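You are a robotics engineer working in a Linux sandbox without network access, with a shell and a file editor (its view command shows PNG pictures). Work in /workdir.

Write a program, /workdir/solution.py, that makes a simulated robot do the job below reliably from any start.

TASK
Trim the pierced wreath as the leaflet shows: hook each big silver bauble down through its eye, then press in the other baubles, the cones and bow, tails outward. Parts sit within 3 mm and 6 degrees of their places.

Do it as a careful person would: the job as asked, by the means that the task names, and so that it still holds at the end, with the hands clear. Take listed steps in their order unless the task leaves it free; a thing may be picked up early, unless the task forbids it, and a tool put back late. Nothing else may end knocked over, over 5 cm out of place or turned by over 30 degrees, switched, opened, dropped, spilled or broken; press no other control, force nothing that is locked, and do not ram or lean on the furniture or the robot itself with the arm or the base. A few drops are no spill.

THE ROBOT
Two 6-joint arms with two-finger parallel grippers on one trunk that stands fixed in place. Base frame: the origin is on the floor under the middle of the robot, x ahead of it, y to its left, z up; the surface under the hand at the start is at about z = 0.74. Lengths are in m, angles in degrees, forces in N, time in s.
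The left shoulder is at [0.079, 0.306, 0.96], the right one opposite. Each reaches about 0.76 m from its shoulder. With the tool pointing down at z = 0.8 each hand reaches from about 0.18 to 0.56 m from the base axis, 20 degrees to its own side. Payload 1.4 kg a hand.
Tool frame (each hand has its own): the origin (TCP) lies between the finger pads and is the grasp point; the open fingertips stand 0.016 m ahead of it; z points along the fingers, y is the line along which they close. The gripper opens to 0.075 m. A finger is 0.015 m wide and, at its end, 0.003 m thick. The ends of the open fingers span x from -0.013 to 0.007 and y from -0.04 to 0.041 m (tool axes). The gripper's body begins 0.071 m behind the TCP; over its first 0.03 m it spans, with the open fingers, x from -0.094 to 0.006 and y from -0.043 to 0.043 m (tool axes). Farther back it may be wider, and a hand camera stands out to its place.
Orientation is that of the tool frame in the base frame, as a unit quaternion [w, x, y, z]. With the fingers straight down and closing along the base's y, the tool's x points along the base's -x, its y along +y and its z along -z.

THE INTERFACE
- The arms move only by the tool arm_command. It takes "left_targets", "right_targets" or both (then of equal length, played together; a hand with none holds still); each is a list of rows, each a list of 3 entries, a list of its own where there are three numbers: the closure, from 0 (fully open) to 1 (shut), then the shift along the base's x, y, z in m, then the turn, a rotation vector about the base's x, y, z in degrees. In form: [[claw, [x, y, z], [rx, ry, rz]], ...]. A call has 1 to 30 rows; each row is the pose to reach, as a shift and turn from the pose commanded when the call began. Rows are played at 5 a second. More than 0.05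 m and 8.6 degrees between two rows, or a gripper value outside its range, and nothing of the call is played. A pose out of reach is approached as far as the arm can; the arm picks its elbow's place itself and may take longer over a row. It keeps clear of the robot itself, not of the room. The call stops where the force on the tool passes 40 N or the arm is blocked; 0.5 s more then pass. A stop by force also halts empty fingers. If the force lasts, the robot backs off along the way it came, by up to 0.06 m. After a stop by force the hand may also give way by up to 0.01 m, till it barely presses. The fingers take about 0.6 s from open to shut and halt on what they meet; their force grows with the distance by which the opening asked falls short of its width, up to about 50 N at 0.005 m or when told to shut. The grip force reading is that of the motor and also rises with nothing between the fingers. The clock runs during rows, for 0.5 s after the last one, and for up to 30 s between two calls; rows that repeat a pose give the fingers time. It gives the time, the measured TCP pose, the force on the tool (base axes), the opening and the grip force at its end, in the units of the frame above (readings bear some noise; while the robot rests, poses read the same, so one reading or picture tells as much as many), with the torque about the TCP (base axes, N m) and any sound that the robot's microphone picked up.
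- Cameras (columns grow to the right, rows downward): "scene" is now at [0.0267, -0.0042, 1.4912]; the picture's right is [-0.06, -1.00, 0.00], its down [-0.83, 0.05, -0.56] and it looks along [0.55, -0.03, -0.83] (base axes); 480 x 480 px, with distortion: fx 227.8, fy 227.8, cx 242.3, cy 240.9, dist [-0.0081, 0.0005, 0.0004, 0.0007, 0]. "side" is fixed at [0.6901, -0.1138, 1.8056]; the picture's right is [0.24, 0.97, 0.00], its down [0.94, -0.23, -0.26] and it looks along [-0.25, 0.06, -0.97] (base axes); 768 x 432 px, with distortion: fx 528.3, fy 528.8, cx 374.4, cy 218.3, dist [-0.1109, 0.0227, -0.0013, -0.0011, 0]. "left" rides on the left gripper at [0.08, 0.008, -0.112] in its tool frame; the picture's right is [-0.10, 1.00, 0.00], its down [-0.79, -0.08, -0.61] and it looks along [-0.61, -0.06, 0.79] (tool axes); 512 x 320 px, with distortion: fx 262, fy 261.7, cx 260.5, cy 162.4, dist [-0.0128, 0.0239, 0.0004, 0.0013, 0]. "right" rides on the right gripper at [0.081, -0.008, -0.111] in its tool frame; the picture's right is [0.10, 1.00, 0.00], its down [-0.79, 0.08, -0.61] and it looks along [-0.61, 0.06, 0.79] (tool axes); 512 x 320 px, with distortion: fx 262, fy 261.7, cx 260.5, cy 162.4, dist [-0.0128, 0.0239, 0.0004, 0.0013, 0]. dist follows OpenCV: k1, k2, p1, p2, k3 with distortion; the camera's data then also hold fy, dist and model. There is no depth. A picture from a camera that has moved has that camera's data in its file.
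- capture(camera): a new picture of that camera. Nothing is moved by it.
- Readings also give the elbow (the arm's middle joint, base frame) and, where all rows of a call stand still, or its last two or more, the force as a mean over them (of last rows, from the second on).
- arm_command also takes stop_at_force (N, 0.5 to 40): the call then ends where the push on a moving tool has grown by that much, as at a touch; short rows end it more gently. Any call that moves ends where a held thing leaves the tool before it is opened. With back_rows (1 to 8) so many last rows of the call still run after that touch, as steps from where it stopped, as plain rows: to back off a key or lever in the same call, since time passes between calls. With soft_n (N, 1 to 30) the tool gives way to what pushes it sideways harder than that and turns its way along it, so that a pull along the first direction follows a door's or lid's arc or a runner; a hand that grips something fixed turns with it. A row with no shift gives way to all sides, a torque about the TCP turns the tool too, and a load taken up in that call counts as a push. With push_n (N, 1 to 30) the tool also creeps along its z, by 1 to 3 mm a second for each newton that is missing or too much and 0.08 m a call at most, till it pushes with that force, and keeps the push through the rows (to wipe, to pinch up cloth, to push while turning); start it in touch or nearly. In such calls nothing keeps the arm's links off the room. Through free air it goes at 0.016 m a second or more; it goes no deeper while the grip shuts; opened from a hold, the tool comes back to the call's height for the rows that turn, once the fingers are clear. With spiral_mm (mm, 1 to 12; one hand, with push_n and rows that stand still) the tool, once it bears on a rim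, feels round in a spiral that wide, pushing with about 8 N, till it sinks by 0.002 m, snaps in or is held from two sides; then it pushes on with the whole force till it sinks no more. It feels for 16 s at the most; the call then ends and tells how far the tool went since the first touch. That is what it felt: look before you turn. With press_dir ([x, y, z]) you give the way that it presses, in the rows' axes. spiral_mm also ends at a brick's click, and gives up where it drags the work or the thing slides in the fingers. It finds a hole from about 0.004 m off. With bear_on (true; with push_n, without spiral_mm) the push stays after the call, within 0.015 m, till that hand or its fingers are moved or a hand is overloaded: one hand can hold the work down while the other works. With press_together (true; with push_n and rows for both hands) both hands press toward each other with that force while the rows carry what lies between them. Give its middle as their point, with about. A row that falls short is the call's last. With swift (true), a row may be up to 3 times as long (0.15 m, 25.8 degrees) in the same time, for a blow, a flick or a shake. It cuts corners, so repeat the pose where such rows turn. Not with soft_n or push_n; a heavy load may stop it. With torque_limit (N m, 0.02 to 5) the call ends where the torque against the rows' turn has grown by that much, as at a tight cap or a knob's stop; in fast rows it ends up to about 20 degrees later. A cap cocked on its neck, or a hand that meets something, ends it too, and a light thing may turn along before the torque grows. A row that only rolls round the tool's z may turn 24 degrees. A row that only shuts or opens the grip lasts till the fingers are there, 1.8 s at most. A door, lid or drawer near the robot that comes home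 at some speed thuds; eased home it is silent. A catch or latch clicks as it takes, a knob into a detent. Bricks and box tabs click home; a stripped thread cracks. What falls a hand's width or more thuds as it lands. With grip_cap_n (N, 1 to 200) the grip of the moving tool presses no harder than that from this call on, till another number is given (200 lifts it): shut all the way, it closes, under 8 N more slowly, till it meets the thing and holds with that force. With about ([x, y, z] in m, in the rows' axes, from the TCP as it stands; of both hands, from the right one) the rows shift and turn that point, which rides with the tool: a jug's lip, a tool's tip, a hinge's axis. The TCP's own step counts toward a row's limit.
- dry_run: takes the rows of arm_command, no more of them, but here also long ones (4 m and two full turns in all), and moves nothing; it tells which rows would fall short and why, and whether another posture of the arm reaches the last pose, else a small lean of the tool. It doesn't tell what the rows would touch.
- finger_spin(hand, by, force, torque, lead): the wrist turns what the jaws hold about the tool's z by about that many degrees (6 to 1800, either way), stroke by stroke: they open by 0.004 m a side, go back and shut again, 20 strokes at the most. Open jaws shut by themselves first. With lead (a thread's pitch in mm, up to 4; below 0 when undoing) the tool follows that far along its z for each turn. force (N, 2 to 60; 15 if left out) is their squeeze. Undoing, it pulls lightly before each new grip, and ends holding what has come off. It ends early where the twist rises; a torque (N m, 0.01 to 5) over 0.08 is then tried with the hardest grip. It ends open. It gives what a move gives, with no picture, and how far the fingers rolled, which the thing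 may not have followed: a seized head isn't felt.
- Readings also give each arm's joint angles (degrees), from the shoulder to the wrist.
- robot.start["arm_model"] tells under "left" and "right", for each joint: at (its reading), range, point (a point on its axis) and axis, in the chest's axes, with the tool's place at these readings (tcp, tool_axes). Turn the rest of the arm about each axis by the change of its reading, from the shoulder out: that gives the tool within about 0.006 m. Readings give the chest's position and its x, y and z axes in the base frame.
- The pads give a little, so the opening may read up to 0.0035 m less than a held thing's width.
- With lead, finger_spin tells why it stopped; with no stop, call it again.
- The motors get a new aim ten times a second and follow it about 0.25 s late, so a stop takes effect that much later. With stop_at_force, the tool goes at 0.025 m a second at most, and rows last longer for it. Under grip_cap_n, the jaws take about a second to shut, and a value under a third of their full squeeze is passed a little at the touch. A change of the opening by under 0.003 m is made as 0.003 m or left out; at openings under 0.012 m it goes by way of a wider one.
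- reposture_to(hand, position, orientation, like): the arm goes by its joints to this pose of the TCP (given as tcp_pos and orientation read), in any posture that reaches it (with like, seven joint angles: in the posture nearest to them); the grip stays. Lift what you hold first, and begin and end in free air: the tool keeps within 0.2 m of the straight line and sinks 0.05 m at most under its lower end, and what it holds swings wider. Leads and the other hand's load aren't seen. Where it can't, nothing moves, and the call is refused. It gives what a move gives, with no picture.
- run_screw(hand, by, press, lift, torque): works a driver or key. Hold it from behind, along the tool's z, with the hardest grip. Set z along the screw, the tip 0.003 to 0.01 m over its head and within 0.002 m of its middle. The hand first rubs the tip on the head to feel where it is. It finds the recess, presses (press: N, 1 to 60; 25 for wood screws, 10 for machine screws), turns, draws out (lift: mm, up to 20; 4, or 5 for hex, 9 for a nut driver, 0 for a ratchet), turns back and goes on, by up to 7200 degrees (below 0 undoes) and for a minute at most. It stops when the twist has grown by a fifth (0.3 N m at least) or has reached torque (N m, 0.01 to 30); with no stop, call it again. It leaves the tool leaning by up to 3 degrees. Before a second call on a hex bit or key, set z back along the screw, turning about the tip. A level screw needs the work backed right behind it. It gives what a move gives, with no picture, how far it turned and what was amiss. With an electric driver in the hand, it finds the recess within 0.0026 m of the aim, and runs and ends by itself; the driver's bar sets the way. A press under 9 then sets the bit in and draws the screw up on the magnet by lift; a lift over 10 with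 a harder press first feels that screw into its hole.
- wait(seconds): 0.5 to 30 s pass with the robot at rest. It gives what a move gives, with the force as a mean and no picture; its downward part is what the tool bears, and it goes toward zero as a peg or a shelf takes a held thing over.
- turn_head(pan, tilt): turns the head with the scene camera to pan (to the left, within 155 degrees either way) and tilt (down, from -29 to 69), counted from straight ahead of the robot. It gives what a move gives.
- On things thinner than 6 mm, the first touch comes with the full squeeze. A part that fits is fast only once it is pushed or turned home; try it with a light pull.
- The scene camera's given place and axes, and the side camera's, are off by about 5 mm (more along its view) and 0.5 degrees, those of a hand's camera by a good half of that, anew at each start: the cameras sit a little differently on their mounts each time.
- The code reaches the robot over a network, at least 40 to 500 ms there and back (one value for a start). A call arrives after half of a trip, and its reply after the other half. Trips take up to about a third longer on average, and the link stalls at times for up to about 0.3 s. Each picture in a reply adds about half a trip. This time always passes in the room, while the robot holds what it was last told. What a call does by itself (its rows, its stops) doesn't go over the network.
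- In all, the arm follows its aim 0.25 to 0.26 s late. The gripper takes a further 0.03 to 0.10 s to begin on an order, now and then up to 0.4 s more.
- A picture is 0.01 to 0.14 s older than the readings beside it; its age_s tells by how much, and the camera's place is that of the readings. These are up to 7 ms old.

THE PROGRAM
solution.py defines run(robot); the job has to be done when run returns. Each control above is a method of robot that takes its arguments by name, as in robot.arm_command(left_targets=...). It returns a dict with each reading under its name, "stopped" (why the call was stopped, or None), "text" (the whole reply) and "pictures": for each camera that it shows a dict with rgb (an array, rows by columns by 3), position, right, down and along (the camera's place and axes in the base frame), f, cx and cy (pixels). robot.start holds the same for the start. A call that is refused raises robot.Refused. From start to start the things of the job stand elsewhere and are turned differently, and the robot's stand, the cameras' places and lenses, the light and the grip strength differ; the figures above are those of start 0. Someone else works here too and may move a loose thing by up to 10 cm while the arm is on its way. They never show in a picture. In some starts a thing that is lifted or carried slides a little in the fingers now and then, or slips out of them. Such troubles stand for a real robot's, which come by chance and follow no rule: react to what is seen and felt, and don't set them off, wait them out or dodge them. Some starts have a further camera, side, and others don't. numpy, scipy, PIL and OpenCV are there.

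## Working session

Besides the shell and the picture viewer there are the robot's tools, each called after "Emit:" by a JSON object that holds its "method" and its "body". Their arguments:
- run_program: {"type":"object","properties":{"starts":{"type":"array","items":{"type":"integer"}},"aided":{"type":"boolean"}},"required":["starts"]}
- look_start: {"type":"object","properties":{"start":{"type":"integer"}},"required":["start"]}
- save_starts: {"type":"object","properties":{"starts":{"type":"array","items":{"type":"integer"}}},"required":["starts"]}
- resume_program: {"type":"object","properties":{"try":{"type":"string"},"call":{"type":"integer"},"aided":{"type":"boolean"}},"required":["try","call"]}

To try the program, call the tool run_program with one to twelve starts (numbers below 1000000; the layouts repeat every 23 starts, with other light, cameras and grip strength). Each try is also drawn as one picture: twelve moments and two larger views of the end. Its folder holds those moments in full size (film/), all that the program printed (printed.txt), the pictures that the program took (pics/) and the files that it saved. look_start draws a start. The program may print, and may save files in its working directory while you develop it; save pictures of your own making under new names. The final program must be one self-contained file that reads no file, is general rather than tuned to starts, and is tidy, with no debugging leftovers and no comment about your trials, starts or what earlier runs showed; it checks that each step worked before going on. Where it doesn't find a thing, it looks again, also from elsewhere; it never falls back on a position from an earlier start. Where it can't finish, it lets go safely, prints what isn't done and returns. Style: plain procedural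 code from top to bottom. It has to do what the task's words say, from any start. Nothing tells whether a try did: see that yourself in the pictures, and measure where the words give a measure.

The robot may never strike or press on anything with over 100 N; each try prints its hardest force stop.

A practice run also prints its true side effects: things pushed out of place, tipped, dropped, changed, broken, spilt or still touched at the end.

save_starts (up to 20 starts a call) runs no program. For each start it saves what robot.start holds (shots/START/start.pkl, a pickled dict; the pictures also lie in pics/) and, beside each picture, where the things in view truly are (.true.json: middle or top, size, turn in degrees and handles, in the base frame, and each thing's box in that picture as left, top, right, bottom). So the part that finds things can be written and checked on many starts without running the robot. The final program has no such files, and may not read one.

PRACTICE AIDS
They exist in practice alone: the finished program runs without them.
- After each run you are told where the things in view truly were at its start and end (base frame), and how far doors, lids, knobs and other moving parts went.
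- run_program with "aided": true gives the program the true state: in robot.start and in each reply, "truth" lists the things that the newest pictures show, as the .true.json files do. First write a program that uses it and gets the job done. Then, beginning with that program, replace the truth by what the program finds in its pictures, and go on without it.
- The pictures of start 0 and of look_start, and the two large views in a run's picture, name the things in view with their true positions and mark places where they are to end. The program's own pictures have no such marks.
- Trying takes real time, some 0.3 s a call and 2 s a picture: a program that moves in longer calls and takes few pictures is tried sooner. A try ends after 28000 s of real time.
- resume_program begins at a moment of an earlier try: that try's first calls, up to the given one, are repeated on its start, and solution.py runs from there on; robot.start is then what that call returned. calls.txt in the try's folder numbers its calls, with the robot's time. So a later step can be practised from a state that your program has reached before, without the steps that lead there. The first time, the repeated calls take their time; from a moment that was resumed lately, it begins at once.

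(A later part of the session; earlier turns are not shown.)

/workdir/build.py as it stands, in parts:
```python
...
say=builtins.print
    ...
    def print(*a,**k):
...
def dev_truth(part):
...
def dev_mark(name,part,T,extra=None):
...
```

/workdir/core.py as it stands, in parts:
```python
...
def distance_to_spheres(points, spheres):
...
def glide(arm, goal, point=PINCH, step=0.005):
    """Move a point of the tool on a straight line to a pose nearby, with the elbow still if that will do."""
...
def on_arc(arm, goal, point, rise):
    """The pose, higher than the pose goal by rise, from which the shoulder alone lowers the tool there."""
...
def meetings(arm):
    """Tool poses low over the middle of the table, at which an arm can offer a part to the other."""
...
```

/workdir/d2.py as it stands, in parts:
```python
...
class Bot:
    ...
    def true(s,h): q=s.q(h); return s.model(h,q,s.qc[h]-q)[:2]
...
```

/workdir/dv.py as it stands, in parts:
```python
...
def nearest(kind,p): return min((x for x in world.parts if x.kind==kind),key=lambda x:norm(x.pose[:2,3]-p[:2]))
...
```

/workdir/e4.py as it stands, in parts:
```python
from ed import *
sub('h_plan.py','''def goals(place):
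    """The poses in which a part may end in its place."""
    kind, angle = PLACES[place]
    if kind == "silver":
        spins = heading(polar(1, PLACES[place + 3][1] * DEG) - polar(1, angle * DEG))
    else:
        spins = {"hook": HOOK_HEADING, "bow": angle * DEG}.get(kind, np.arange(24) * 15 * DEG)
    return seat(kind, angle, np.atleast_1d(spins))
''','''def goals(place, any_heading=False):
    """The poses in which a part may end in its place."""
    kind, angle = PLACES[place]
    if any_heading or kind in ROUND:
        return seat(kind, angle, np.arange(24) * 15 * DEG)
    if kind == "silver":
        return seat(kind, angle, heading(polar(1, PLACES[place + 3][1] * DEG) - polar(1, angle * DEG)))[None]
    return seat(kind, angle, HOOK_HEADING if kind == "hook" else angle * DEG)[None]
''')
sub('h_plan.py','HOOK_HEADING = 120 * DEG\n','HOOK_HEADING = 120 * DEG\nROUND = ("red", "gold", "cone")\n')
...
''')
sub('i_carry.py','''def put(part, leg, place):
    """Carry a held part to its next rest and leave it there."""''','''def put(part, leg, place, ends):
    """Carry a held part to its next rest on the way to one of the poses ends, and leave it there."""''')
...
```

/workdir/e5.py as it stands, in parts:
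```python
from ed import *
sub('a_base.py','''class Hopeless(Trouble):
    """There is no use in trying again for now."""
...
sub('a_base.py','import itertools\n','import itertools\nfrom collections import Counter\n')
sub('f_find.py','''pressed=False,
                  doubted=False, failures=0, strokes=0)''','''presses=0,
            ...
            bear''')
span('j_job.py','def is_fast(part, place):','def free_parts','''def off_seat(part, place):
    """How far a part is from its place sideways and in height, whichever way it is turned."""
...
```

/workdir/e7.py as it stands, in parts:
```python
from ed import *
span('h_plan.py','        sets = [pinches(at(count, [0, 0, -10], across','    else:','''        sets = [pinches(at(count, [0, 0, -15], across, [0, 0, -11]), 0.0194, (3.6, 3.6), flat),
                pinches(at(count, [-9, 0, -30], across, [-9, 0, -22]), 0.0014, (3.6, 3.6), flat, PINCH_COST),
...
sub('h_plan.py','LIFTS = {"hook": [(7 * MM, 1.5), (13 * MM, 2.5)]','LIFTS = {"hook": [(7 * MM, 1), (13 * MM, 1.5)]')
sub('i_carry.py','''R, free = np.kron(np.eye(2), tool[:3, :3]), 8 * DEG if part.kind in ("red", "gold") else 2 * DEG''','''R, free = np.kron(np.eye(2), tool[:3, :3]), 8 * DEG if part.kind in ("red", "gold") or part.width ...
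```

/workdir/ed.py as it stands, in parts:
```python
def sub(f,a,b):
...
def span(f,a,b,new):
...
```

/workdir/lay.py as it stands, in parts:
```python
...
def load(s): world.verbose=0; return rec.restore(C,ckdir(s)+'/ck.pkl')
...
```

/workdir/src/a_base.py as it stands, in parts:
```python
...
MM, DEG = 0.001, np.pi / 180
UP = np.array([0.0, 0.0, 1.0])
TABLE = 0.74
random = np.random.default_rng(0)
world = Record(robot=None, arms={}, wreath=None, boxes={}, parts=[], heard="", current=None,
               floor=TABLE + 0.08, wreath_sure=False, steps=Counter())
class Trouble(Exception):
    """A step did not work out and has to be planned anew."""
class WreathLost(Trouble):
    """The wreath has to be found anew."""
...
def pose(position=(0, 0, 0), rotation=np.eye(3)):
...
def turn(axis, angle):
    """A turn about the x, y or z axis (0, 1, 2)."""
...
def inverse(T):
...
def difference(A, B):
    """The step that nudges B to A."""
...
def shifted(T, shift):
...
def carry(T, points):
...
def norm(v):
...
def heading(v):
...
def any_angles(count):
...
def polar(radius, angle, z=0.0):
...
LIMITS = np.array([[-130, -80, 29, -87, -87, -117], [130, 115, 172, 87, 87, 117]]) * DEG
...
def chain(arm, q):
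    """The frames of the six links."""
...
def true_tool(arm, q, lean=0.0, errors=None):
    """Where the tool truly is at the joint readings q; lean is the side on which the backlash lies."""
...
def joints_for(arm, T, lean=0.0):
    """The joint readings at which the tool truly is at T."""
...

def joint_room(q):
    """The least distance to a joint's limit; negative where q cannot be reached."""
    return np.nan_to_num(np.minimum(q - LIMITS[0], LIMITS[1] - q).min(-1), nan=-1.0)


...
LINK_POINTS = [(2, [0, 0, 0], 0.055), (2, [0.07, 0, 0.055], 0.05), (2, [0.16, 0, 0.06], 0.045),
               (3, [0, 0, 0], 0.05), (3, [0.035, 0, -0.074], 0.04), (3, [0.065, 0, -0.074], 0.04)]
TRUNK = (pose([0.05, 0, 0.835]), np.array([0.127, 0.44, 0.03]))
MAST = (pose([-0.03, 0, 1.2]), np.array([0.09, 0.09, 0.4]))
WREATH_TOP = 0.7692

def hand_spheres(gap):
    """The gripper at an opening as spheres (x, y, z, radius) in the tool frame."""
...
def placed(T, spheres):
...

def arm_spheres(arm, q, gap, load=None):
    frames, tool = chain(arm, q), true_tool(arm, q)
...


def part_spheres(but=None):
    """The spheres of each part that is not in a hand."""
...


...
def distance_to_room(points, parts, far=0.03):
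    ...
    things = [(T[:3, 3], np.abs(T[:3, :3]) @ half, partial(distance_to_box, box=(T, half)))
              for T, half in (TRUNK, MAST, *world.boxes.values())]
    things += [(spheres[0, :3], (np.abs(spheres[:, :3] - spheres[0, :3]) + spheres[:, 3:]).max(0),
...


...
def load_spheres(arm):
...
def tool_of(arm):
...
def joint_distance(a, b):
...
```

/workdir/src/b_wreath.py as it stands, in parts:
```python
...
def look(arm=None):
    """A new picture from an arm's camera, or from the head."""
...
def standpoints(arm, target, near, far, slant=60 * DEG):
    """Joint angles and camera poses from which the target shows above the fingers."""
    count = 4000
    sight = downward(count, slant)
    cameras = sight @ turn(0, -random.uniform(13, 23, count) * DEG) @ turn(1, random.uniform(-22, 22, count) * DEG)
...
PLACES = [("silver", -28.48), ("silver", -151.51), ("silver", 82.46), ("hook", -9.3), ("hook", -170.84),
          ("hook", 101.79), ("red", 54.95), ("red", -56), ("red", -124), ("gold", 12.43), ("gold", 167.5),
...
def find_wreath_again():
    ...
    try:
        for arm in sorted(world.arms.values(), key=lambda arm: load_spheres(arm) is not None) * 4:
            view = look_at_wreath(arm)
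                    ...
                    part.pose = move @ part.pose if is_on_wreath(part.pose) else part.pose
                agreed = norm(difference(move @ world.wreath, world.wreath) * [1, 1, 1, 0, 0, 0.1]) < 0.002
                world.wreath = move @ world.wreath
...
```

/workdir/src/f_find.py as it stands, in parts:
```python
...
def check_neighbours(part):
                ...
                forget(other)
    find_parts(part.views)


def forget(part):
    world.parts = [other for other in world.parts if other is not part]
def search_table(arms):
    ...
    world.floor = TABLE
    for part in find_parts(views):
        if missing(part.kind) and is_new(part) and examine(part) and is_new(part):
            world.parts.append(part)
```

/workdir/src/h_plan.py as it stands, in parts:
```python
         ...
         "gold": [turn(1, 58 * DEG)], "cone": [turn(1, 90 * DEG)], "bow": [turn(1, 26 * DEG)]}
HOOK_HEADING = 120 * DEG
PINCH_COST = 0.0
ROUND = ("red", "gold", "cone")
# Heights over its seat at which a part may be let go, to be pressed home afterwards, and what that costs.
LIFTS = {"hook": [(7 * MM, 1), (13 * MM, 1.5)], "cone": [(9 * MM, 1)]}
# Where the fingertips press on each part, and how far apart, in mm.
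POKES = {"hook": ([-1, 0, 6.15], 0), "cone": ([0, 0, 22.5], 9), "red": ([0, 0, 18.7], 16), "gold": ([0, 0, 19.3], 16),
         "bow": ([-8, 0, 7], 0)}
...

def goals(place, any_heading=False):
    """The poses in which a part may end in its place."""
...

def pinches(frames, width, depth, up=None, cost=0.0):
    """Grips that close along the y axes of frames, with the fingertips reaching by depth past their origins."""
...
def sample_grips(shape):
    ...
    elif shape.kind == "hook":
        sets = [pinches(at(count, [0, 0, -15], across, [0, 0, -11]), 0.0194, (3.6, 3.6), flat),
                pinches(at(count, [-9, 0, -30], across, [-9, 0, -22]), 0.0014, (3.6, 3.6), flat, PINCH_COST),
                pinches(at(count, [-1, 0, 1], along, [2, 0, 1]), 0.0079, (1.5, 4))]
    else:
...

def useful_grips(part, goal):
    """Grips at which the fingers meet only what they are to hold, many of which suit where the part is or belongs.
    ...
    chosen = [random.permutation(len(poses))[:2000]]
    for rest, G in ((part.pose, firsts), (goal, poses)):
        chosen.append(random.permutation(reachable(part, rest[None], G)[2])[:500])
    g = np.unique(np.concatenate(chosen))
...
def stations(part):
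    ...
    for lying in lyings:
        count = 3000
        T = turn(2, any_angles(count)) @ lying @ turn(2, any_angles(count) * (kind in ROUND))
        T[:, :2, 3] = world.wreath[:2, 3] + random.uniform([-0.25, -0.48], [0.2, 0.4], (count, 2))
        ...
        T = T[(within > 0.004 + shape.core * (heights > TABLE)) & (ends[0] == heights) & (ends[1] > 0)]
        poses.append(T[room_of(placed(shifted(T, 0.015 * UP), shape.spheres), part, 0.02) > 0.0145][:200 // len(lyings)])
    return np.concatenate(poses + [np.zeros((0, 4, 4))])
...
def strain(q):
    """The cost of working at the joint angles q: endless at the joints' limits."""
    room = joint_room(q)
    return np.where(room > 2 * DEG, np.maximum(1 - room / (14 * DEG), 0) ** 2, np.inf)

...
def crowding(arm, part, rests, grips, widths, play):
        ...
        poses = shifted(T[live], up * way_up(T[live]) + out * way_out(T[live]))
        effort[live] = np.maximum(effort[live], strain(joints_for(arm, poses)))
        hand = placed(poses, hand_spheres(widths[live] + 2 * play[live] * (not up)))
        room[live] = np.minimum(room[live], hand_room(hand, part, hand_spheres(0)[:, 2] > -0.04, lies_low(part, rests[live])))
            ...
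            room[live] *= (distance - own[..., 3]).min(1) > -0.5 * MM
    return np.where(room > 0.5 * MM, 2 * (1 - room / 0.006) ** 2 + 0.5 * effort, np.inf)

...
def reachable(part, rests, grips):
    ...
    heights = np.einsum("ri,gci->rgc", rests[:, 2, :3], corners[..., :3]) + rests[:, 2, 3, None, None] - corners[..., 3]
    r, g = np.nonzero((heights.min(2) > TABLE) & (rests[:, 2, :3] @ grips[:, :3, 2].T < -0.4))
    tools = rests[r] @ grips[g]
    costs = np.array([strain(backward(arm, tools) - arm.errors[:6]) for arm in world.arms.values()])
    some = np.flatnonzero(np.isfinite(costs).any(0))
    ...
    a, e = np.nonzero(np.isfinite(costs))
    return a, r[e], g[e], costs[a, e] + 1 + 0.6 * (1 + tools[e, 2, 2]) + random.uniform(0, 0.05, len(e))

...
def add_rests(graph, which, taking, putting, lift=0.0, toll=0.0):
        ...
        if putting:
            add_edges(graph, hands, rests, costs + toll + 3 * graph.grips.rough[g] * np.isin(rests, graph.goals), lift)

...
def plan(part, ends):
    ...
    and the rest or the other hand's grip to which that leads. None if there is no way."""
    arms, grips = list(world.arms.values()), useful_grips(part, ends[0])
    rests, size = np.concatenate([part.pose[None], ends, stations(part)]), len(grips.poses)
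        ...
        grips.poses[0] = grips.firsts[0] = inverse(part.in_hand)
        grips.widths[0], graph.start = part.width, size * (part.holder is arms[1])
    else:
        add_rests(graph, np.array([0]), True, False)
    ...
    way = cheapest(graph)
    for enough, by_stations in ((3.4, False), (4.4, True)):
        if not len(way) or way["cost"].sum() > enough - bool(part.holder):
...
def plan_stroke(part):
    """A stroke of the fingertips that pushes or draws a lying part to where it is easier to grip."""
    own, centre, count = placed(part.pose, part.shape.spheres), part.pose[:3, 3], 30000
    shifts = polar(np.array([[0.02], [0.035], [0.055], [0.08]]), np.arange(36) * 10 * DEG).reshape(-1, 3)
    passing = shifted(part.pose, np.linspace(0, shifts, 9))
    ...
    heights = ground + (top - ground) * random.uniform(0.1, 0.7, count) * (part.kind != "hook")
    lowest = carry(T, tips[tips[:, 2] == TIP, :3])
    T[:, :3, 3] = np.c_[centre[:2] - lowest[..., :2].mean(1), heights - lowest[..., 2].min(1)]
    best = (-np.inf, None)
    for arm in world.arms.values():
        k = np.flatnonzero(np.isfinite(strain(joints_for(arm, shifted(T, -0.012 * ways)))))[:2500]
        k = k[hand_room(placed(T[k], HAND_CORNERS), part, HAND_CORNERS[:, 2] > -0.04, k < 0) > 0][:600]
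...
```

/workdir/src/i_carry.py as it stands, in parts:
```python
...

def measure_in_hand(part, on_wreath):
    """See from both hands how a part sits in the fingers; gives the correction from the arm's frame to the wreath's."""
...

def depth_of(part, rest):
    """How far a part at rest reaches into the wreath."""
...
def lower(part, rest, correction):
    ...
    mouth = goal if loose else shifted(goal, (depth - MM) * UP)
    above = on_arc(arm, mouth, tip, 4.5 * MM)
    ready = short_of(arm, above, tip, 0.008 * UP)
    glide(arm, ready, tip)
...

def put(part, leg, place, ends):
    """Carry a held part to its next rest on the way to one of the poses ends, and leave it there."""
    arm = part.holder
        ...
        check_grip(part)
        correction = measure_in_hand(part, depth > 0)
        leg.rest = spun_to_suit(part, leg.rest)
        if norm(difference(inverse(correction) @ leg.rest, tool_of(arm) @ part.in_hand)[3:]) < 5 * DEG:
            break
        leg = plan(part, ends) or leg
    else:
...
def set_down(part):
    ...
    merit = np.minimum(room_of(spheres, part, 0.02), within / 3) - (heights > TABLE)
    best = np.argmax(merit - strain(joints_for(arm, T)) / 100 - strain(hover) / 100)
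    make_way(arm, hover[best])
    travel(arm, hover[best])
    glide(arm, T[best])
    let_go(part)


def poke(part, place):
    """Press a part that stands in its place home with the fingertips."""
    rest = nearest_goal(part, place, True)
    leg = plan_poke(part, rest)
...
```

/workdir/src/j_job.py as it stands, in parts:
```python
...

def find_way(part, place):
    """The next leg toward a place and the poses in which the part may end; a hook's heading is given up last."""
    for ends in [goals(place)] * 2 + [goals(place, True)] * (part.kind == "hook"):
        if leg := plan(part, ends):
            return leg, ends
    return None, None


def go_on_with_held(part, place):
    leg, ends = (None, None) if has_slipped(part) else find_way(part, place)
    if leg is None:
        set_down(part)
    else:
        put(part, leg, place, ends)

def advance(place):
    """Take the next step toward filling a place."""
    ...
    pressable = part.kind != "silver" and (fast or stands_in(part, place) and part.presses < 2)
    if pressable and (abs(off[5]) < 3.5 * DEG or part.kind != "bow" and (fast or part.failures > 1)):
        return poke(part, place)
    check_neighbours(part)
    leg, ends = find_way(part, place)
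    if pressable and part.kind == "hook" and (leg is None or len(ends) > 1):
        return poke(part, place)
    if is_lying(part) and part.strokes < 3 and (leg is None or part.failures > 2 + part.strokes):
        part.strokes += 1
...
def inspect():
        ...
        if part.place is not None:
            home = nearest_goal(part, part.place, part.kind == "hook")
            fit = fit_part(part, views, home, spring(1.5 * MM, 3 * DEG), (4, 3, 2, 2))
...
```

View /workdir/v/a.png

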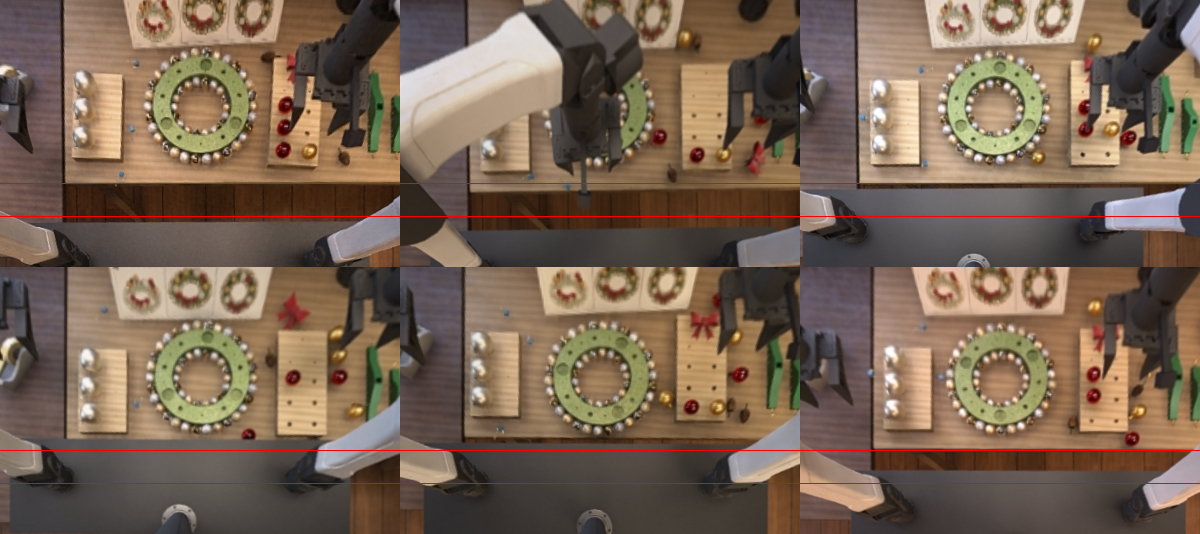

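```bash
cd /workdir && cp -r src src_038 && cat > e1.py <<'E'
from ed import *
sub('a_base.py','''MAST = (pose([-0.03, 0, 1.2]), np.array([0.09, 0.09, 0.4]))
''','''BODY = [TRUNK, (pose([-0.03, 0, 1.2]), np.array([0.09, 0.09, 0.4])),
        *((pose([0.06, side, 0.94]), np.array([0.055, 0.055, 0.09])) for side in (0.3, -0.3))]
''')
sub('a_base.py','for T, half in (TRUNK, MAST, *world.boxes.values())]','for T, half in (*BODY, *world.boxes.values())]')
span('a_base.py','def arm_spheres','def part_spheres','''def link_spheres(arm, q):
    frames = chain(arm, q)
    return np.concatenate([placed(frames[..., j, :, :], np.array([[*centre, radius]])) for j, centre, radius in LINK_POINTS], -2)


def arm_spheres(arm, q, gap, load=None):
    hand = hand_spheres(gap) if load is None else np.vstack([hand_spheres(gap), load])
    return np.concatenate([link_spheres(arm, q), placed(true_tool(arm, q), hand)], -2)


''')
sub('a_base.py','''def joint_room(q):
    """The least distance to a joint's limit; negative where q cannot be reached."""
    return np.nan_to_num(np.minimum(q - LIMITS[0], LIMITS[1] - q).min(-1), nan=-1.0)''','''def joint_room(q, limits=LIMITS):
    """The least distance to a joint's limit; negative where q cannot be reached."""
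    return np.nan_to_num(np.minimum(q - limits[0], limits[1] - q).min(-1), nan=-1.0)''')

sub('h_plan.py','''HOOK_HEADING = 120 * DEG
PINCH_COST = 0.0
ROUND = ("red", "gold", "cone")
''','''ROUND = ("red", "gold", "cone")
# A hook holds whichever way it is turned; the way that the leaflet shows is preferred by so much.
HOOK_HEADING, HOOK_PREFERENCE = 120 * DEG, 1.0
WORK_LIMITS = LIMITS + np.array([[2, 2, 7, 3, 3, 3], [-2, -2, -2, -3, -3, -3]]) * DEG
''')
sub('h_plan.py','LIFTS = {"hook": [(7 * MM, 1), (13 * MM, 1.5)], "cone": [(9 * MM, 1)]}','LIFTS = {"hook": [(9 * MM, 2.5)], "cone": [(9 * MM, 1)]}')
span('h_plan.py','def goals(place','def pinches','''def goals(place):
    """The poses in which a part may end in its place, first the one that the leaflet shows."""
    kind, angle = PLACES[place]
    if kind == "silver":
        return seat(kind, angle, heading(polar(1, PLACES[place + 3][1] * DEG) - polar(1, angle * DEG)))[None]
    return seat(kind, angle, angle * DEG)[None] if kind == "bow" else seat(kind, angle, HOOK_HEADING + np.arange(24) * 15 * DEG)


def nearest_goal(part, place):
    """The pose at home that is nearest to a part's."""
    if len(goals(place)) == 1:
        return goals(place)[0]
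    R = world.wreath[:3, :3].T @ part.pose[:3, :3]
    return seat(part.kind, PLACES[place][1], np.arctan2(R[1, 0] - R[0, 1], R[0, 0] + R[1, 1]))


''')
sub('h_plan.py','''                pinches(at(count, [-9, 0, -30], across, [-9, 0, -22]), 0.0014, (3.6, 3.6), flat, PINCH_COST),
''','')
sub('h_plan.py','at(count, [0, 0, -15], across, [0, 0, -11])','at(count, [0, 0, -14.5], across, [0, 0, -12])')
sub('h_plan.py','''def useful_grips(part, goal):''','''def useful_grips(part, ends):''')
sub('h_plan.py','''    for rest, G in ((part.pose, firsts), (goal, poses)):
        chosen.append(random.permutation(reachable(part, rest[None], G)[2])[:500])''','''    for rest, G in ((part.pose, firsts), (ends[0], poses), (ends[len(ends) // 2], poses)):
        chosen.append(random.permutation(reachable(part, rest[None], G)[2])[:400])''')
sub('h_plan.py','useful_grips(part, ends[0])','useful_grips(part, ends)')
sub('h_plan.py','''        poses.append(T[room_of(placed(shifted(T, 0.015 * UP), shape.spheres), part, 0.02) > 0.0145][:200 // len(lyings)])''',
'''        T = T[room_of(placed(shifted(T, 0.015 * UP), shape.spheres), part, 0.02) > 0.0145]
        far = np.max([norm((T[:, :3, 3] - arm.shoulder)[:, :2]) for arm in world.arms.values()], 0)
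        poses.append(T[np.argsort(far * random.uniform(1, 1.8, len(T)))[:200 // len(lyings)]])''')
sub('h_plan.py','''        count = 3000
        T = turn(2, any_angles(count)) @ lying''','''        count = 4000
        T = turn(2, any_angles(count)) @ lying''')
sub('h_plan.py','''    room = joint_room(q)
    return np.where(room > 2 * DEG, np.maximum(1 - room / (14 * DEG), 0) ** 2, np.inf)''','''    room = joint_room(q, WORK_LIMITS)
    return np.where(room > 0, np.maximum(1 - room / (12 * DEG), 0) ** 2, np.inf)


def link_room(arm, q, part):
    """How much room an arm has above its hand at the joint angles q, up to 2 cm."""
    links = link_spheres(arm, np.nan_to_num(q))
    return np.minimum(room_of(links, part, 0.02), (links[..., 2] - links[..., 3]).min(-1) - TABLE)''')
sub('h_plan.py','''        effort[live] = np.maximum(effort[live], strain(joints_for(arm, poses)))
''','''        q = joints_for(arm, poses)
        effort[live] = np.maximum(effort[live], strain(q))
        if out in (0, APPROACH):
            room[live] = np.minimum(room[live], link_room(arm, q, part) - 0.008)
''')
sub('h_plan.py','+ 0.5 * effort, np.inf)','+ effort, np.inf)')
sub('h_plan.py','''    r, g = np.nonzero((heights.min(2) > TABLE) & (rests[:, 2, :3] @ grips[:, :3, 2].T < -0.4))
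    tools = rests[r] @ grips[g]
''','''    steep = rests[:, 2, :3] @ grips[:, :3, 2].T < -np.where(lies_low(part, rests), 0.8, 0.4)[:, None]
    r, g = np.nonzero((heights.min(2) > TABLE) & steep)
    tools, slant_cost = rests[r] @ grips[g], np.where(lies_low(part, rests[r]), 6, 0.6)
''')
sub('h_plan.py','0.6 * (1 + tools[e, 2, 2])','slant_cost[e] * (1 + tools[e, 2, 2])')
sub('h_plan.py','''            add_edges(graph, hands, rests, costs + toll + 3 * graph.grips.rough[g] * np.isin(rests, graph.goals), lift)''',
'''            tolls = toll + 3 * graph.grips.rough[g] + HOOK_PREFERENCE * (graph.part.kind == "hook") * (rests != graph.goals[0])
            add_edges(graph, hands, rests, costs + tolls * np.isin(rests, graph.goals), lift)''')
sub('h_plan.py','''        grips.widths[0], graph.start = part.width, size * (part.holder is arms[1])
''','''        grips.widths[0], grips.rough[0] = part.width, part.kind == "hook" and part.width > 0.01
        graph.start = size * (part.holder is arms[1])
''')
sub('h_plan.py','((3.4, False), (4.4, True))','((3.6, False), (5.4, True))')
sub('h_plan.py','rest = nearest_goal(part, place, True)','rest = nearest_goal(part, place)') if 0 else None
sub('i_carry.py','rest = nearest_goal(part, place, True)','rest = nearest_goal(part, place)')
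sub('j_job.py','nearest_goal(part, part.place, part.kind == "hook")','nearest_goal(part, part.place)')
span('j_job.py','def find_way','def advance','''def find_way(part, place):
    """The next leg toward a place, or None; the grips are drawn by chance, so a second search may find one."""
    return plan(part, goals(place)) or plan(part, goals(place))


def go_on_with_held(part, place):
    if leg := not has_slipped(part) and find_way(part, place):
        put(part, leg, place)
    else:
        set_down(part)


''')
sub('j_job.py','''    leg, ends = find_way(part, place)
    if pressable and part.kind == "hook" and (leg is None or len(ends) > 1):
        return poke(part, place)
''','''    leg = find_way(part, place)
''')
sub('j_job.py','''    if pressable and (abs(off[5]) < 3.5 * DEG or part.kind != "bow" and (fast or part.failures > 1)):''','''    if pressable and abs(off[5]) < 3.5 * DEG:''')
sub('j_job.py','''    put(part, leg, place, ends)
''','''    put(part, leg, place)
''')
sub('j_job.py','''        find_parts(part.views)
        raise''','''        adopt_parts(part.views, 2)
        raise''')
sub('f_find.py','''    for part in find_parts(views):
        if missing(part.kind) and is_new(part) and examine(part) and is_new(part):
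            world.parts.append(part)
''','''    adopt_parts(views, 12)
''')
sub('f_find.py','''def forget(part):''','''def adopt_parts(views, most):
    """Add the missing parts that the views show, with a close look at some of those that they only hint at."""
    for part in find_parts(views)[:most]:
        if missing(part.kind) and is_new(part) and examine(part) and is_new(part):
            world.parts.append(part)


def forget(part):''')
sub('i_carry.py','''def put(part, leg, place, ends):
    """Carry a held part to its next rest on the way to one of the poses ends, and leave it there."""''','''def put(part, leg, place):
    """Carry a held part to its next rest on the way to a place, and leave it there."""''')
sub('i_carry.py','leg = plan(part, ends) or leg','leg = plan(part, goals(place)) or leg')
sub('i_carry.py','''        correction = measure_in_hand(part, depth > 0)
''','''        correction = measure_in_hand(part) if depth else np.eye(4)
''')
span('i_carry.py','def measure_in_hand','def depth_of','''def measure_in_hand(part):
    """See from both hands how a part sits in the fingers; gives the correction from the arm's frame to the wreath's."""
    arm = part.holder
    part.views = [look(arm)]
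    correction = register(part.views[0])
    tool = correction @ tool_of(arm)
    fit = fit_in_hand(part, part.views, tool, [0])
    for _ in range(3):
        try:
            part.views.append(view := watch(part, fit))
        except Trouble as trouble:
            print(trouble)
            continue
        register(view)
        fit = fit_in_hand(part, part.views, tool, TURNS_IN_HAND)
        print("  in hand", difference(inverse(tool) @ fit.pose, part.in_hand) * np.repeat([1e3, 1 / DEG], 3), fit.met, fit.expected, np.array([e.met[part.shape.importance[e.pieces] == 1].sum() for e in fit.matches]), "doubt", np.linalg.eigvalsh(tip_doubt(part, fit)) ** .5 * 1e3, dev_truth(part))  #D
        if is_certain(part, fit):
            break
    dev_mark("hand", part, fit.pose, tool)  #D
    if not world.wreath_sure and not any(view.registered for view in part.views):
        raise WreathLost("the wreath is not made out")
    accept_in_hand(part, fit, tool)
    return correction


''')
sub('i_carry.py','''    above = on_arc(arm, mouth, tip, 4.5 * MM)
''','''    if joint_room(joints_for(arm, shifted(goal, np.multiply.outer([-0.003, depth + 0.012], UP)))).min() < 0:
        raise Trouble(f"the {arm.name} arm does not reach down")
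    above = on_arc(arm, mouth, tip, 4.5 * MM)
''')
sub('b_wreath.py','[1, 1, 1, 0, 0, 0.1]) < 0.002','[1, 1, 1, 0, 0, 0.1]) < 0.004')
sub('b_wreath.py','key=lambda arm: load_spheres(arm) is not None) * 4:','key=lambda arm: load_spheres(arm) is not None) * 2:')
sub('i_carry.py','''    best = np.argmax(merit - strain(joints_for(arm, T)) / 100 - strain(hover) / 100)
''','''    q = joints_for(arm, T)
    best = np.argmax(np.minimum(merit, link_room(arm, q, part)) - (strain(q) + strain(hover) + joint_distance(arm.q, np.nan_to_num(q)) / 4) / 100)
''')
sub('i_carry.py','''    glide(arm, T[best])
    let_go(part)
''','''    glide(arm, T[best])
    let_go(part)
    part.pose[2, 3] = min(part.pose[2, 3], TABLE + part.shape.core + 0.005)
''')
sub('h_plan.py','''    lowest = carry(T, tips[tips[:, 2] == TIP, :3])
''','''    facing = np.abs((T[:, :3, 1] * ways).sum(1))
    squarely = facing < 0.4 if gap else facing > 0.8
    lowest = carry(T, tips[tips[:, 2] == TIP, :3])
''')
sub('h_plan.py','''k = np.flatnonzero(np.isfinite(strain(joints_for(arm, shifted(T, -0.012 * ways)))))[:2500]''','''k = np.flatnonzero(squarely & np.isfinite(strain(joints_for(arm, shifted(T, -0.012 * ways)))))[:2500]''')
sub('h_plan.py','''    own, centre, count = placed(part.pose, part.shape.spheres), part.pose[:3, 3], 30000
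''','''    own, count = placed(part.pose, part.shape.spheres), 60000
    centre = carry(part.pose, np.array([[0, 0, -3 * MM * (part.kind == "hook")]]))[0]
''')
E
python3 e1.py && python3 build.py && python3 lint.py core; grep -n "MAST" src/*.py; cat > t42.py <<'E'
from t18 import *
import resource,io
def short(s): return s
for s in map(int,sys.argv[1].split(',')):
    layout(s,0)
    for a in world.arms.values(): a.q=a.park
    for place in range(15):
        kind=PLACES[place][0]; g=goals(place)[0]
        P=[p for p in world.parts if p.kind==kind and p.place is None]
        if not P: continue
        p=min(P,key=lambda p:norm(p.pose[:3,3]-g[:3,3]))
        if kind in sys.argv[2]:
            for k in range(4):
                L=[]; C.print=lambda *a:L.append(' '.join(map(str,a))); t=time.time(); leg=find_way(p,place); x=''
                if leg and leg.taker:
                    p.holder,p.in_hand=leg.arm,inverse(leg.squared)
                    try: q=plan_meeting(p,leg.taker)
                    except Trouble as e: x='NO MEETING'
                    p.holder=None
                import re
                T=re.sub(r"edges \d+ legs|plan cost|[' ]|np.float64",'',L[-1]); cost=float(L[-1].split()[2]) if leg else 99
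                if cost>float(sys.argv[3]) or x or len(L)>1: say(s,place,kind,np.round(p.pose[:2,3],2),T,x,'2nd'*(leg is not None and len(L)>1),'%.0fs'%(time.time()-t))
                if leg: break
                try: L=plan_stroke(p); p.pose=shifted(p.pose,L.shift)
                except Trouble as t: say(s,place,'FAILED',t); break
        p.place=place; p.pose=g
E
(python3 t42.py 0,1,2,3,4,5,6,7,8,9,10,11 hook 0 > v/o1.txt 2>&1 &) ; timeout 560 python3 t42.py 12,13,14,15,16,17,18,19,20,21,22 hook 0 > v/o2.txt 2>&1; sleep 15; cat v/o1.txt v/o2.txt
```

```text
unused ['run', 'say']
12 3 hook [0.4  0.23] 4.09[(L,19,14,1.5),(R,8,pass,1.4),(put,0,1,1.3)]   1s
12 4 hook [0.23 0.24] 5.67[(L,19,6,2.6),(R,8,pass,1.3),(put,0,28,1.8)]   2s
12 5 hook [0.57 0.3 ] 6.88[(L,19,12,1.1),(put,0,12,1.1),(R,19,1,1.0),(L,8,pass,1.5),(put,0,32,2.1)]   3s
13 3 hook [ 0.18 -0.09] noplanatstart0atgoal39183   2s
13 3 FAILED there is no way to move the hook part
13 4 hook [0.29 0.13] 3.31[(L,19,4,1.0),(R,8,pass,1.3),(put,0,8,1.0)]   1s
13 5 hook [0.58 0.23] 7.47[(L,19,37,2.2),(R,8,pass,3.1),(put,0,25,2.2)]   2s
14 3 hook [0.58 0.33] 5.63[(L,19,19,1.4),(R,8,pass,1.8),(put,0,50,2.4)]   2s
14 4 hook [0.33 0.4 ] 5.74[(L,19,1,1.3),(put,0,1,1.0),(R,19,9,1.1),(L,8,pass,1.3),(put,0,5,1.0)]   2s
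14 5 hook [0.66 0.41] noplanatstart0atgoal12255   2s
14 5 hook [0.6  0.35] 7.32[(L,19,8,1.6),(put,0,8,1.1),(R,19,3,1.0),(L,8,pass,1.4),(put,0,36,2.1)]   3s
15 3 hook [0.3  0.28] 3.82[(L,19,5,1.0),(R,8,pass,1.6),(put,0,3,1.2)]   1s
15 4 hook [0.47 0.3 ] 5.36[(L,19,2,1.0),(put,0,2,1.0),(R,19,1,1.0),(L,8,pass,1.3),(put,0,10,1.0)]   3s
15 5 hook [0.57 0.36] 6.91[(L,19,13,1.2),(put,0,13,1.2),(R,19,5,1.0),(L,8,pass,1.5),(put,0,9,2.0)]   4s
16 3 hook [0.49 0.2 ] 3.90[(L,19,7,1.1),(R,8,pass,1.8),(put,0,8,1.0)]   1s
16 4 hook [0.23 0.28] 6.23[(L,19,13,1.2),(put,0,13,1.2),(L,19,14,1.2),(R,8,pass,1.6),(put,0,18,1.1)]   3s
16 5 hook [0.57 0.27] 5.28[(L,19,23,1.7),(R,8,pass,1.6),(put,0,9,2.0)] NO MEETING  2s
17 3 hook [0.54 0.2 ] 4.33[(L,19,22,1.5),(R,8,pass,1.8),(put,0,6,1.1)]   1s
17 4 hook [0.32 0.38] 3.86[(L,19,17,1.3),(R,8,pass,1.4),(put,0,24,1.2)]   1s
17 5 hook [0.21 0.33] noplanatstart0atgoal22515   2s
17 5 hook [0.23 0.41] noplanatstart0atgoal22799   2s
17 5 hook [0.25 0.4 ] noplanatstart0atgoal23482   2s
17 5 FAILED there is no better spot for the hook part
18 3 hook [0.48 0.27] 3.59[(L,19,0,1.0),(R,8,pass,1.5),(put,0,3,1.1)]   1s
18 4 hook [0.24 0.33] 5.78[(L,19,12,1.2),(put,0,12,1.1),(R,19,10,1.1),(L,8,pass,1.4),(put,0,1,1.0)]   1s
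18 5 hook [0.59 0.33] 7.29[(L,19,24,1.5),(R,8,pass,1.9),(put,0,49,3.9)]   2s
19 3 hook [0.4  0.29] noplanatstart0atgoal30493   2s
19 3 hook [0.36 0.25] 6.86[(L,19,1,1.0),(put,0,1,1.0),(L,19,17,1.3),(R,8,pass,1.5),(put,0,22,2.1)]   3s
19 4 hook [0.62 0.32] noplanatstart0atgoal31845   2s
19 4 hook [0.6  0.29] 8.26[(L,19,16,2.7),(put,0,16,1.2),(R,19,27,1.7),(L,8,pass,1.6),(put,0,9,1.1)]   2s
19 5 hook [0.32 0.42] 7.93[(L,19,14,1.8),(put,0,14,1.2),(R,19,14,1.2),(L,8,pass,1.5),(put,0,40,2.2)]   2s
20 3 hook [0.28 0.29] 6.11[(L,19,6,1.1),(put,0,6,1.0),(L,19,16,1.3),(R,8,pass,1.4),(put,0,5,1.4)]   4s
20 4 hook [0.51 0.33] 3.44[(L,8,45,1.2),(put,0,36,2.2)]   1s
20 5 hook [0.26 0.32] 6.69[(L,19,9,1.1),(R,8,pass,1.8),(put,0,49,3.8)]   4s
21 3 hook [0.44 0.14] noplanatstart0atgoal29026   2s
21 3 hook [0.49 0.13] 6.59[(L,19,1,1.1),(put,0,1,1.0),(L,19,5,1.0),(R,8,pass,1.8),(put,0,0,1.7)]   3s
21 4 hook [0.35 0.15] noplanatstart0atgoal37034   2s
21 4 hook [0.36 0.1 ] 3.44[(R,19,4,1.1),(L,8,pass,1.3),(put,0,19,1.1)]   1s
21 5 hook [0.64 0.24] 9.70[(L,19,37,2.5),(put,0,37,2.2),(R,19,11,1.1),(L,8,pass,1.5),(put,0,45,2.4)]   2s
22 3 hook [0.47 0.24] noplanatstart0atgoal29145   2s
22 3 hook [0.52 0.24] 4.59[(L,19,4,1.4),(R,8,pass,1.6),(put,0,33,1.6)]   1s
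22 4 hook [0.63 0.29] 5.63[(L,19,35,2.1),(R,8,pass,2.4),(put,0,24,1.1)]   3s
22 5 hook [0.48 0.45] 5.61[(L,19,2,2.2),(R,8,pass,1.9),(put,0,45,1.5)]   4s
```

```bash
cd /workdir && sleep 20; cat v/o1.txt
```

```text
0 3 hook [0.46 0.2 ] 6.61[(L,19,14,1.2),(put,0,14,1.2),(L,19,5,1.0),(R,8,pass,1.5),(put,0,8,1.6)]   3s
0 4 hook [0.65 0.18] noplanatstart0atgoal33675   2s
0 4 hook [0.57 0.17] 6.36[(L,19,9,1.7),(put,0,9,1.1),(R,19,14,1.2),(L,8,pass,1.3),(put,0,5,1.0)]   1s
0 5 hook [0.33 0.23] 6.72[(L,19,2,1.0),(put,0,2,1.0),(R,19,4,1.0),(L,8,pass,1.4),(put,0,43,2.2)]   3s
1 3 hook [0.28 0.18] 6.68[(L,19,5,1.0),(put,0,5,1.0),(L,19,18,1.3),(R,8,pass,1.5),(put,0,12,1.8)]   4s
1 4 hook [0.31 0.29] 9.44[(L,19,7,2.7),(put,0,7,1.1),(L,19,9,1.1),(put,0,9,1.1),(R,19,2,1.0),(L,8,pass,1.4),(put,0,0,1.0)]   3s
1 5 hook [0.63 0.37] 7.60[(L,19,23,1.5),(put,0,23,1.5),(R,19,1,1.0),(L,8,pass,1.5),(put,0,30,2.1)]   3s
2 3 hook [ 0.23 -0.01] 6.31[(L,19,11,1.6),(put,0,11,1.1),(L,19,12,1.1),(R,8,pass,1.4),(put,0,1,1.1)]   3s
2 4 hook [0.22 0.13] 3.98[(R,19,14,1.2),(L,8,pass,1.7),(put,0,13,1.1)]   2s
2 5 hook [0.23 0.22] 7.00[(L,19,13,1.2),(put,0,13,1.2),(R,19,6,1.0),(L,8,pass,1.5),(put,0,31,2.1)]   5s
3 3 hook [0.67 0.23] noplanatstart0atgoal2813   2s
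3 3 hook [0.63 0.23] 10.35[(L,19,31,2.3),(put,0,31,1.8),(R,19,7,1.0),(L,8,pass,1.6),(put,0,52,3.5)]   2s
3 4 hook [0.32 0.1 ] 3.45[(L,19,6,1.1),(R,8,pass,1.3),(put,0,3,1.0)]   1s
3 5 hook [0.35 0.21] noplanatstart0atgoal30581   2s
3 5 hook [0.35 0.15] 6.00[(R,19,24,2.6),(L,8,pass,1.9),(put,0,51,1.5)]   6s
4 3 hook [0.36 0.25] 5.80[(L,19,1,1.0),(put,0,1,1.0),(L,19,9,1.1),(R,8,pass,1.4),(put,0,4,1.3)]   4s
4 4 hook [0.22 0.22] 6.21[(L,19,14,1.2),(put,0,14,1.2),(R,19,20,1.4),(L,8,pass,1.4),(put,0,7,1.0)]   3s
4 5 hook [0.23 0.34] 8.04[(L,19,6,2.2),(put,0,6,1.3),(R,19,2,1.0),(L,8,pass,1.4),(put,0,41,2.2)]   2s
5 3 hook [0.49 0.12] 6.00[(L,19,6,1.1),(put,0,6,1.0),(L,19,12,1.1),(R,8,pass,1.6),(put,0,1,1.2)]   3s
5 4 hook [0.28 0.23] 6.05[(L,19,5,1.7),(put,0,5,1.0),(R,19,5,1.0),(L,8,pass,1.3),(put,0,0,1.0)]   3s
5 5 hook [0.39 0.34] 7.17[(L,19,15,1.2),(put,0,15,1.2),(R,19,10,1.1),(L,8,pass,1.4),(put,0,39,2.2)]   3s
6 3 hook [0.49 0.29] 6.52[(L,19,1,1.0),(put,0,1,1.0),(L,19,11,1.1),(R,8,pass,1.4),(put,0,14,2.0)]   4s
6 4 hook [0.36 0.3 ] 5.33[(L,19,4,1.0),(put,0,4,1.0),(R,19,2,1.0),(L,8,pass,1.3),(put,0,7,1.0)]   2s
6 5 hook [0.77 0.41] noplanatstart0atgoal9567   2s
6 5 FAILED there is no way to move the hook part
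7 3 hook [ 0.27 -0.  ] 4.04[(L,19,8,1.1),(R,8,pass,1.4),(put,0,7,1.5)]   1s
7 4 hook [0.61 0.17] 6.27[(L,19,21,1.5),(put,0,21,1.4),(R,19,2,1.0),(L,8,pass,1.3),(put,0,10,1.0)]   2s
7 5 hook [0.27 0.17] 6.16[(L,19,6,1.0),(R,8,pass,2.1),(put,0,37,3.0)]   3s
8 3 hook [0.37 0.23] noplanatstart0atgoal30298   2s
8 3 hook [0.33 0.2 ] 6.16[(L,19,1,1.0),(put,0,1,1.0),(L,19,5,1.0),(R,8,pass,1.5),(put,0,10,1.6)]   4s
8 4 hook [0.66 0.25] 7.76[(L,19,37,2.2),(put,0,37,2.2),(R,19,4,1.0),(L,8,pass,1.3),(put,0,8,1.0)]   1s
8 5 hook [0.33 0.31] 7.53[(L,19,8,1.6),(put,0,8,1.1),(R,19,14,1.2),(L,8,pass,1.5),(put,0,42,2.2)]   2s
9 3 hook [0.25 0.27] 4.56[(L,19,8,1.2),(R,8,pass,2.1),(put,0,1,1.2)]   2s
9 4 hook [0.41 0.31] 9.15[(L,19,17,3.0),(put,0,17,2.3),(R,19,15,1.2),(L,8,pass,1.6),(put,0,1,1.0)]   3s
9 5 hook [0.63 0.49] noplanatstart0atgoal27529   2s
9 5 hook [0.55 0.47] 6.66[(L,19,14,1.2),(put,0,14,1.2),(R,19,0,1.0),(L,8,pass,1.3),(put,0,6,2.0)]   2s
10 3 hook [0.26 0.15] noplanatstart0atgoal36837   2s
10 3 hook [0.34 0.12] 5.58[(L,19,2,1.0),(put,0,2,1.0),(L,19,7,1.1),(R,8,pass,1.3),(put,0,4,1.2)]   4s
10 4 hook [0.54 0.15] 3.80[(L,19,16,1.3),(R,8,pass,1.4),(put,0,18,1.1)] NO MEETING  1s
10 5 hook [0.4  0.33] 4.94[(L,19,13,1.3),(R,8,pass,1.4),(put,0,24,2.3)] NO MEETING  1s
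11 3 hook [0.43 0.17] 5.44[(L,19,7,2.3),(R,8,pass,1.6),(put,0,8,1.5)]   2s
11 4 hook [0.34 0.2 ] 5.73[(L,19,2,1.1),(put,0,2,1.0),(R,19,15,1.2),(L,8,pass,1.4),(put,0,20,1.1)]   2s
11 5 hook [0.73 0.33] noplanatstart0atgoal6731   1s
11 5 hook [0.68 0.3 ] noplanatstart0atgoal6652   1s
11 5 hook [0.64 0.33] 9.87[(L,19,33,2.0),(put,0,33,2.0),(R,19,0,1.7),(L,8,pass,2.0),(put,0,41,2.2)]   2s
```

```bash
cd /workdir && python3 - <<'E'
import json,glob
for s in (6,10,13,17):
    T={}
    for f in glob.glob(f'shots/{s}/pics/*.true.json'):
        J=json.load(open(f)); J=J if isinstance(J,list) else J.get('things',J)
        for t in J:
            if 'hook' in t['name']: T[tuple(t['centre'])]=t['yaw']
    print(s,T)
E
cat > t47.py <<'E'
from t18 import *
for s,xy,place in ((10,(.54,.15),4),(16,(.57,.27),5)):
    layout(s,3)
    for a in world.arms.values(): a.q=a.park
    p=nearest('hook',np.array(xy))
    for k in range(3):
        leg=plan(p,goals(place))
        if not leg or not leg.taker: continue
        part,taker=p,leg.taker; p.holder,p.in_hand=leg.arm,inverse(leg.squared)
        giver, T = part.holder, meetings(part.holder); arms = [giver, giver, taker.arm, taker.arm]
        tools = [tool @ pose(-out * UP) for tool in (T, T @ part.in_hand @ taker.grip) for out in (0, STANDOFF)]
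        q = np.array([joints_for(arm, tool) for arm, tool in zip(arms, tools)])
        costs = strain(q).sum(0) + 4 * T[:, 2, 3]; R=[]
        for i in np.argsort(costs)[:min(np.isfinite(costs).sum(), 200)]:
            bodies = [arm_spheres(arm, angles, 0.04) for arm, angles in zip(arms, q[:, i])]
            spheres, links = np.vstack(bodies), len(LINK_POINTS)
            apart = min((distance_to_spheres(one[:, :3], other[:links]) - one[:, 3]).min() for one, other in ((bodies[0], bodies[2]), (bodies[2], bodies[0])))
            R.append((room_of(spheres, part, 0.03), (spheres[:, 2] - spheres[:, 3]).min() - TABLE, apart - 0.02))
        R=np.array(R); say(s,len(T),np.isfinite(costs).sum(),(R>.025).mean(0),(R>.025).all(1).sum()); p.holder=None
E
python3 t47.py
```

```text
6 {(0.482, 0.29, 0.744): 57.0, (0.77, 0.396, 0.744): -135.0, (0.35, 0.288, 0.744): 124.0}
10 {(0.546, 0.141, 0.744): -157.0, (0.248, 0.147, 0.744): 88.0, (0.416, 0.325, 0.744): -105.0}
13 {(0.307, 0.127, 0.744): -107.0, (0.177, -0.077, 0.744): -1.0, (0.563, 0.237, 0.744): 61.0}
17 {(0.555, 0.201, 0.744): -94.0, (0.328, 0.389, 0.744): -12.0, (0.228, 0.335, 0.744): -56.0}
  plan cost 3.80 edges 58676 legs [('L', 19, 16, 1.3), ('R', 8, 'pass', 1.4), ('put', 0, 17, 1.1)]
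10 7809 499 [0.15 0.97 0.12] 0
  plan cost 3.81 edges 57939 legs [('L', 19, 17, 1.3), ('R', 8, 'pass', 1.5), ('put', 0, 10, 1.0)]
10 7690 504 [0.17 0.95 0.12] 0
  plan cost 3.76 edges 56967 legs [('L', 19, 17, 1.3), ('R', 8, 'pass', 1.4), ('put', 0, 21, 1.1)]
10 7642 482 [0.17 0.97 0.12] 0
  plan cost 5.27 edges 52915 legs [('L', 19, 21, 1.7), ('R', 8, 'pass', 1.6), ('put', 0, 5, 2.0)]
16 7593 608 [0.12 0.98 0.21] 0
  plan cost 5.30 edges 55301 legs [('L', 19, 21, 1.7), ('R', 8, 'pass', 1.6), ('put', 0, 12, 2.1)]
16 7702 704 [0.14 0.97 0.18] 0
  plan cost 5.32 edges 53248 legs [('L', 19, 23, 1.6), ('R', 8, 'pass', 1.7), ('put', 0, 6, 2.0)]
16 7746 690 [0.15 0.97 0.14] 0
```

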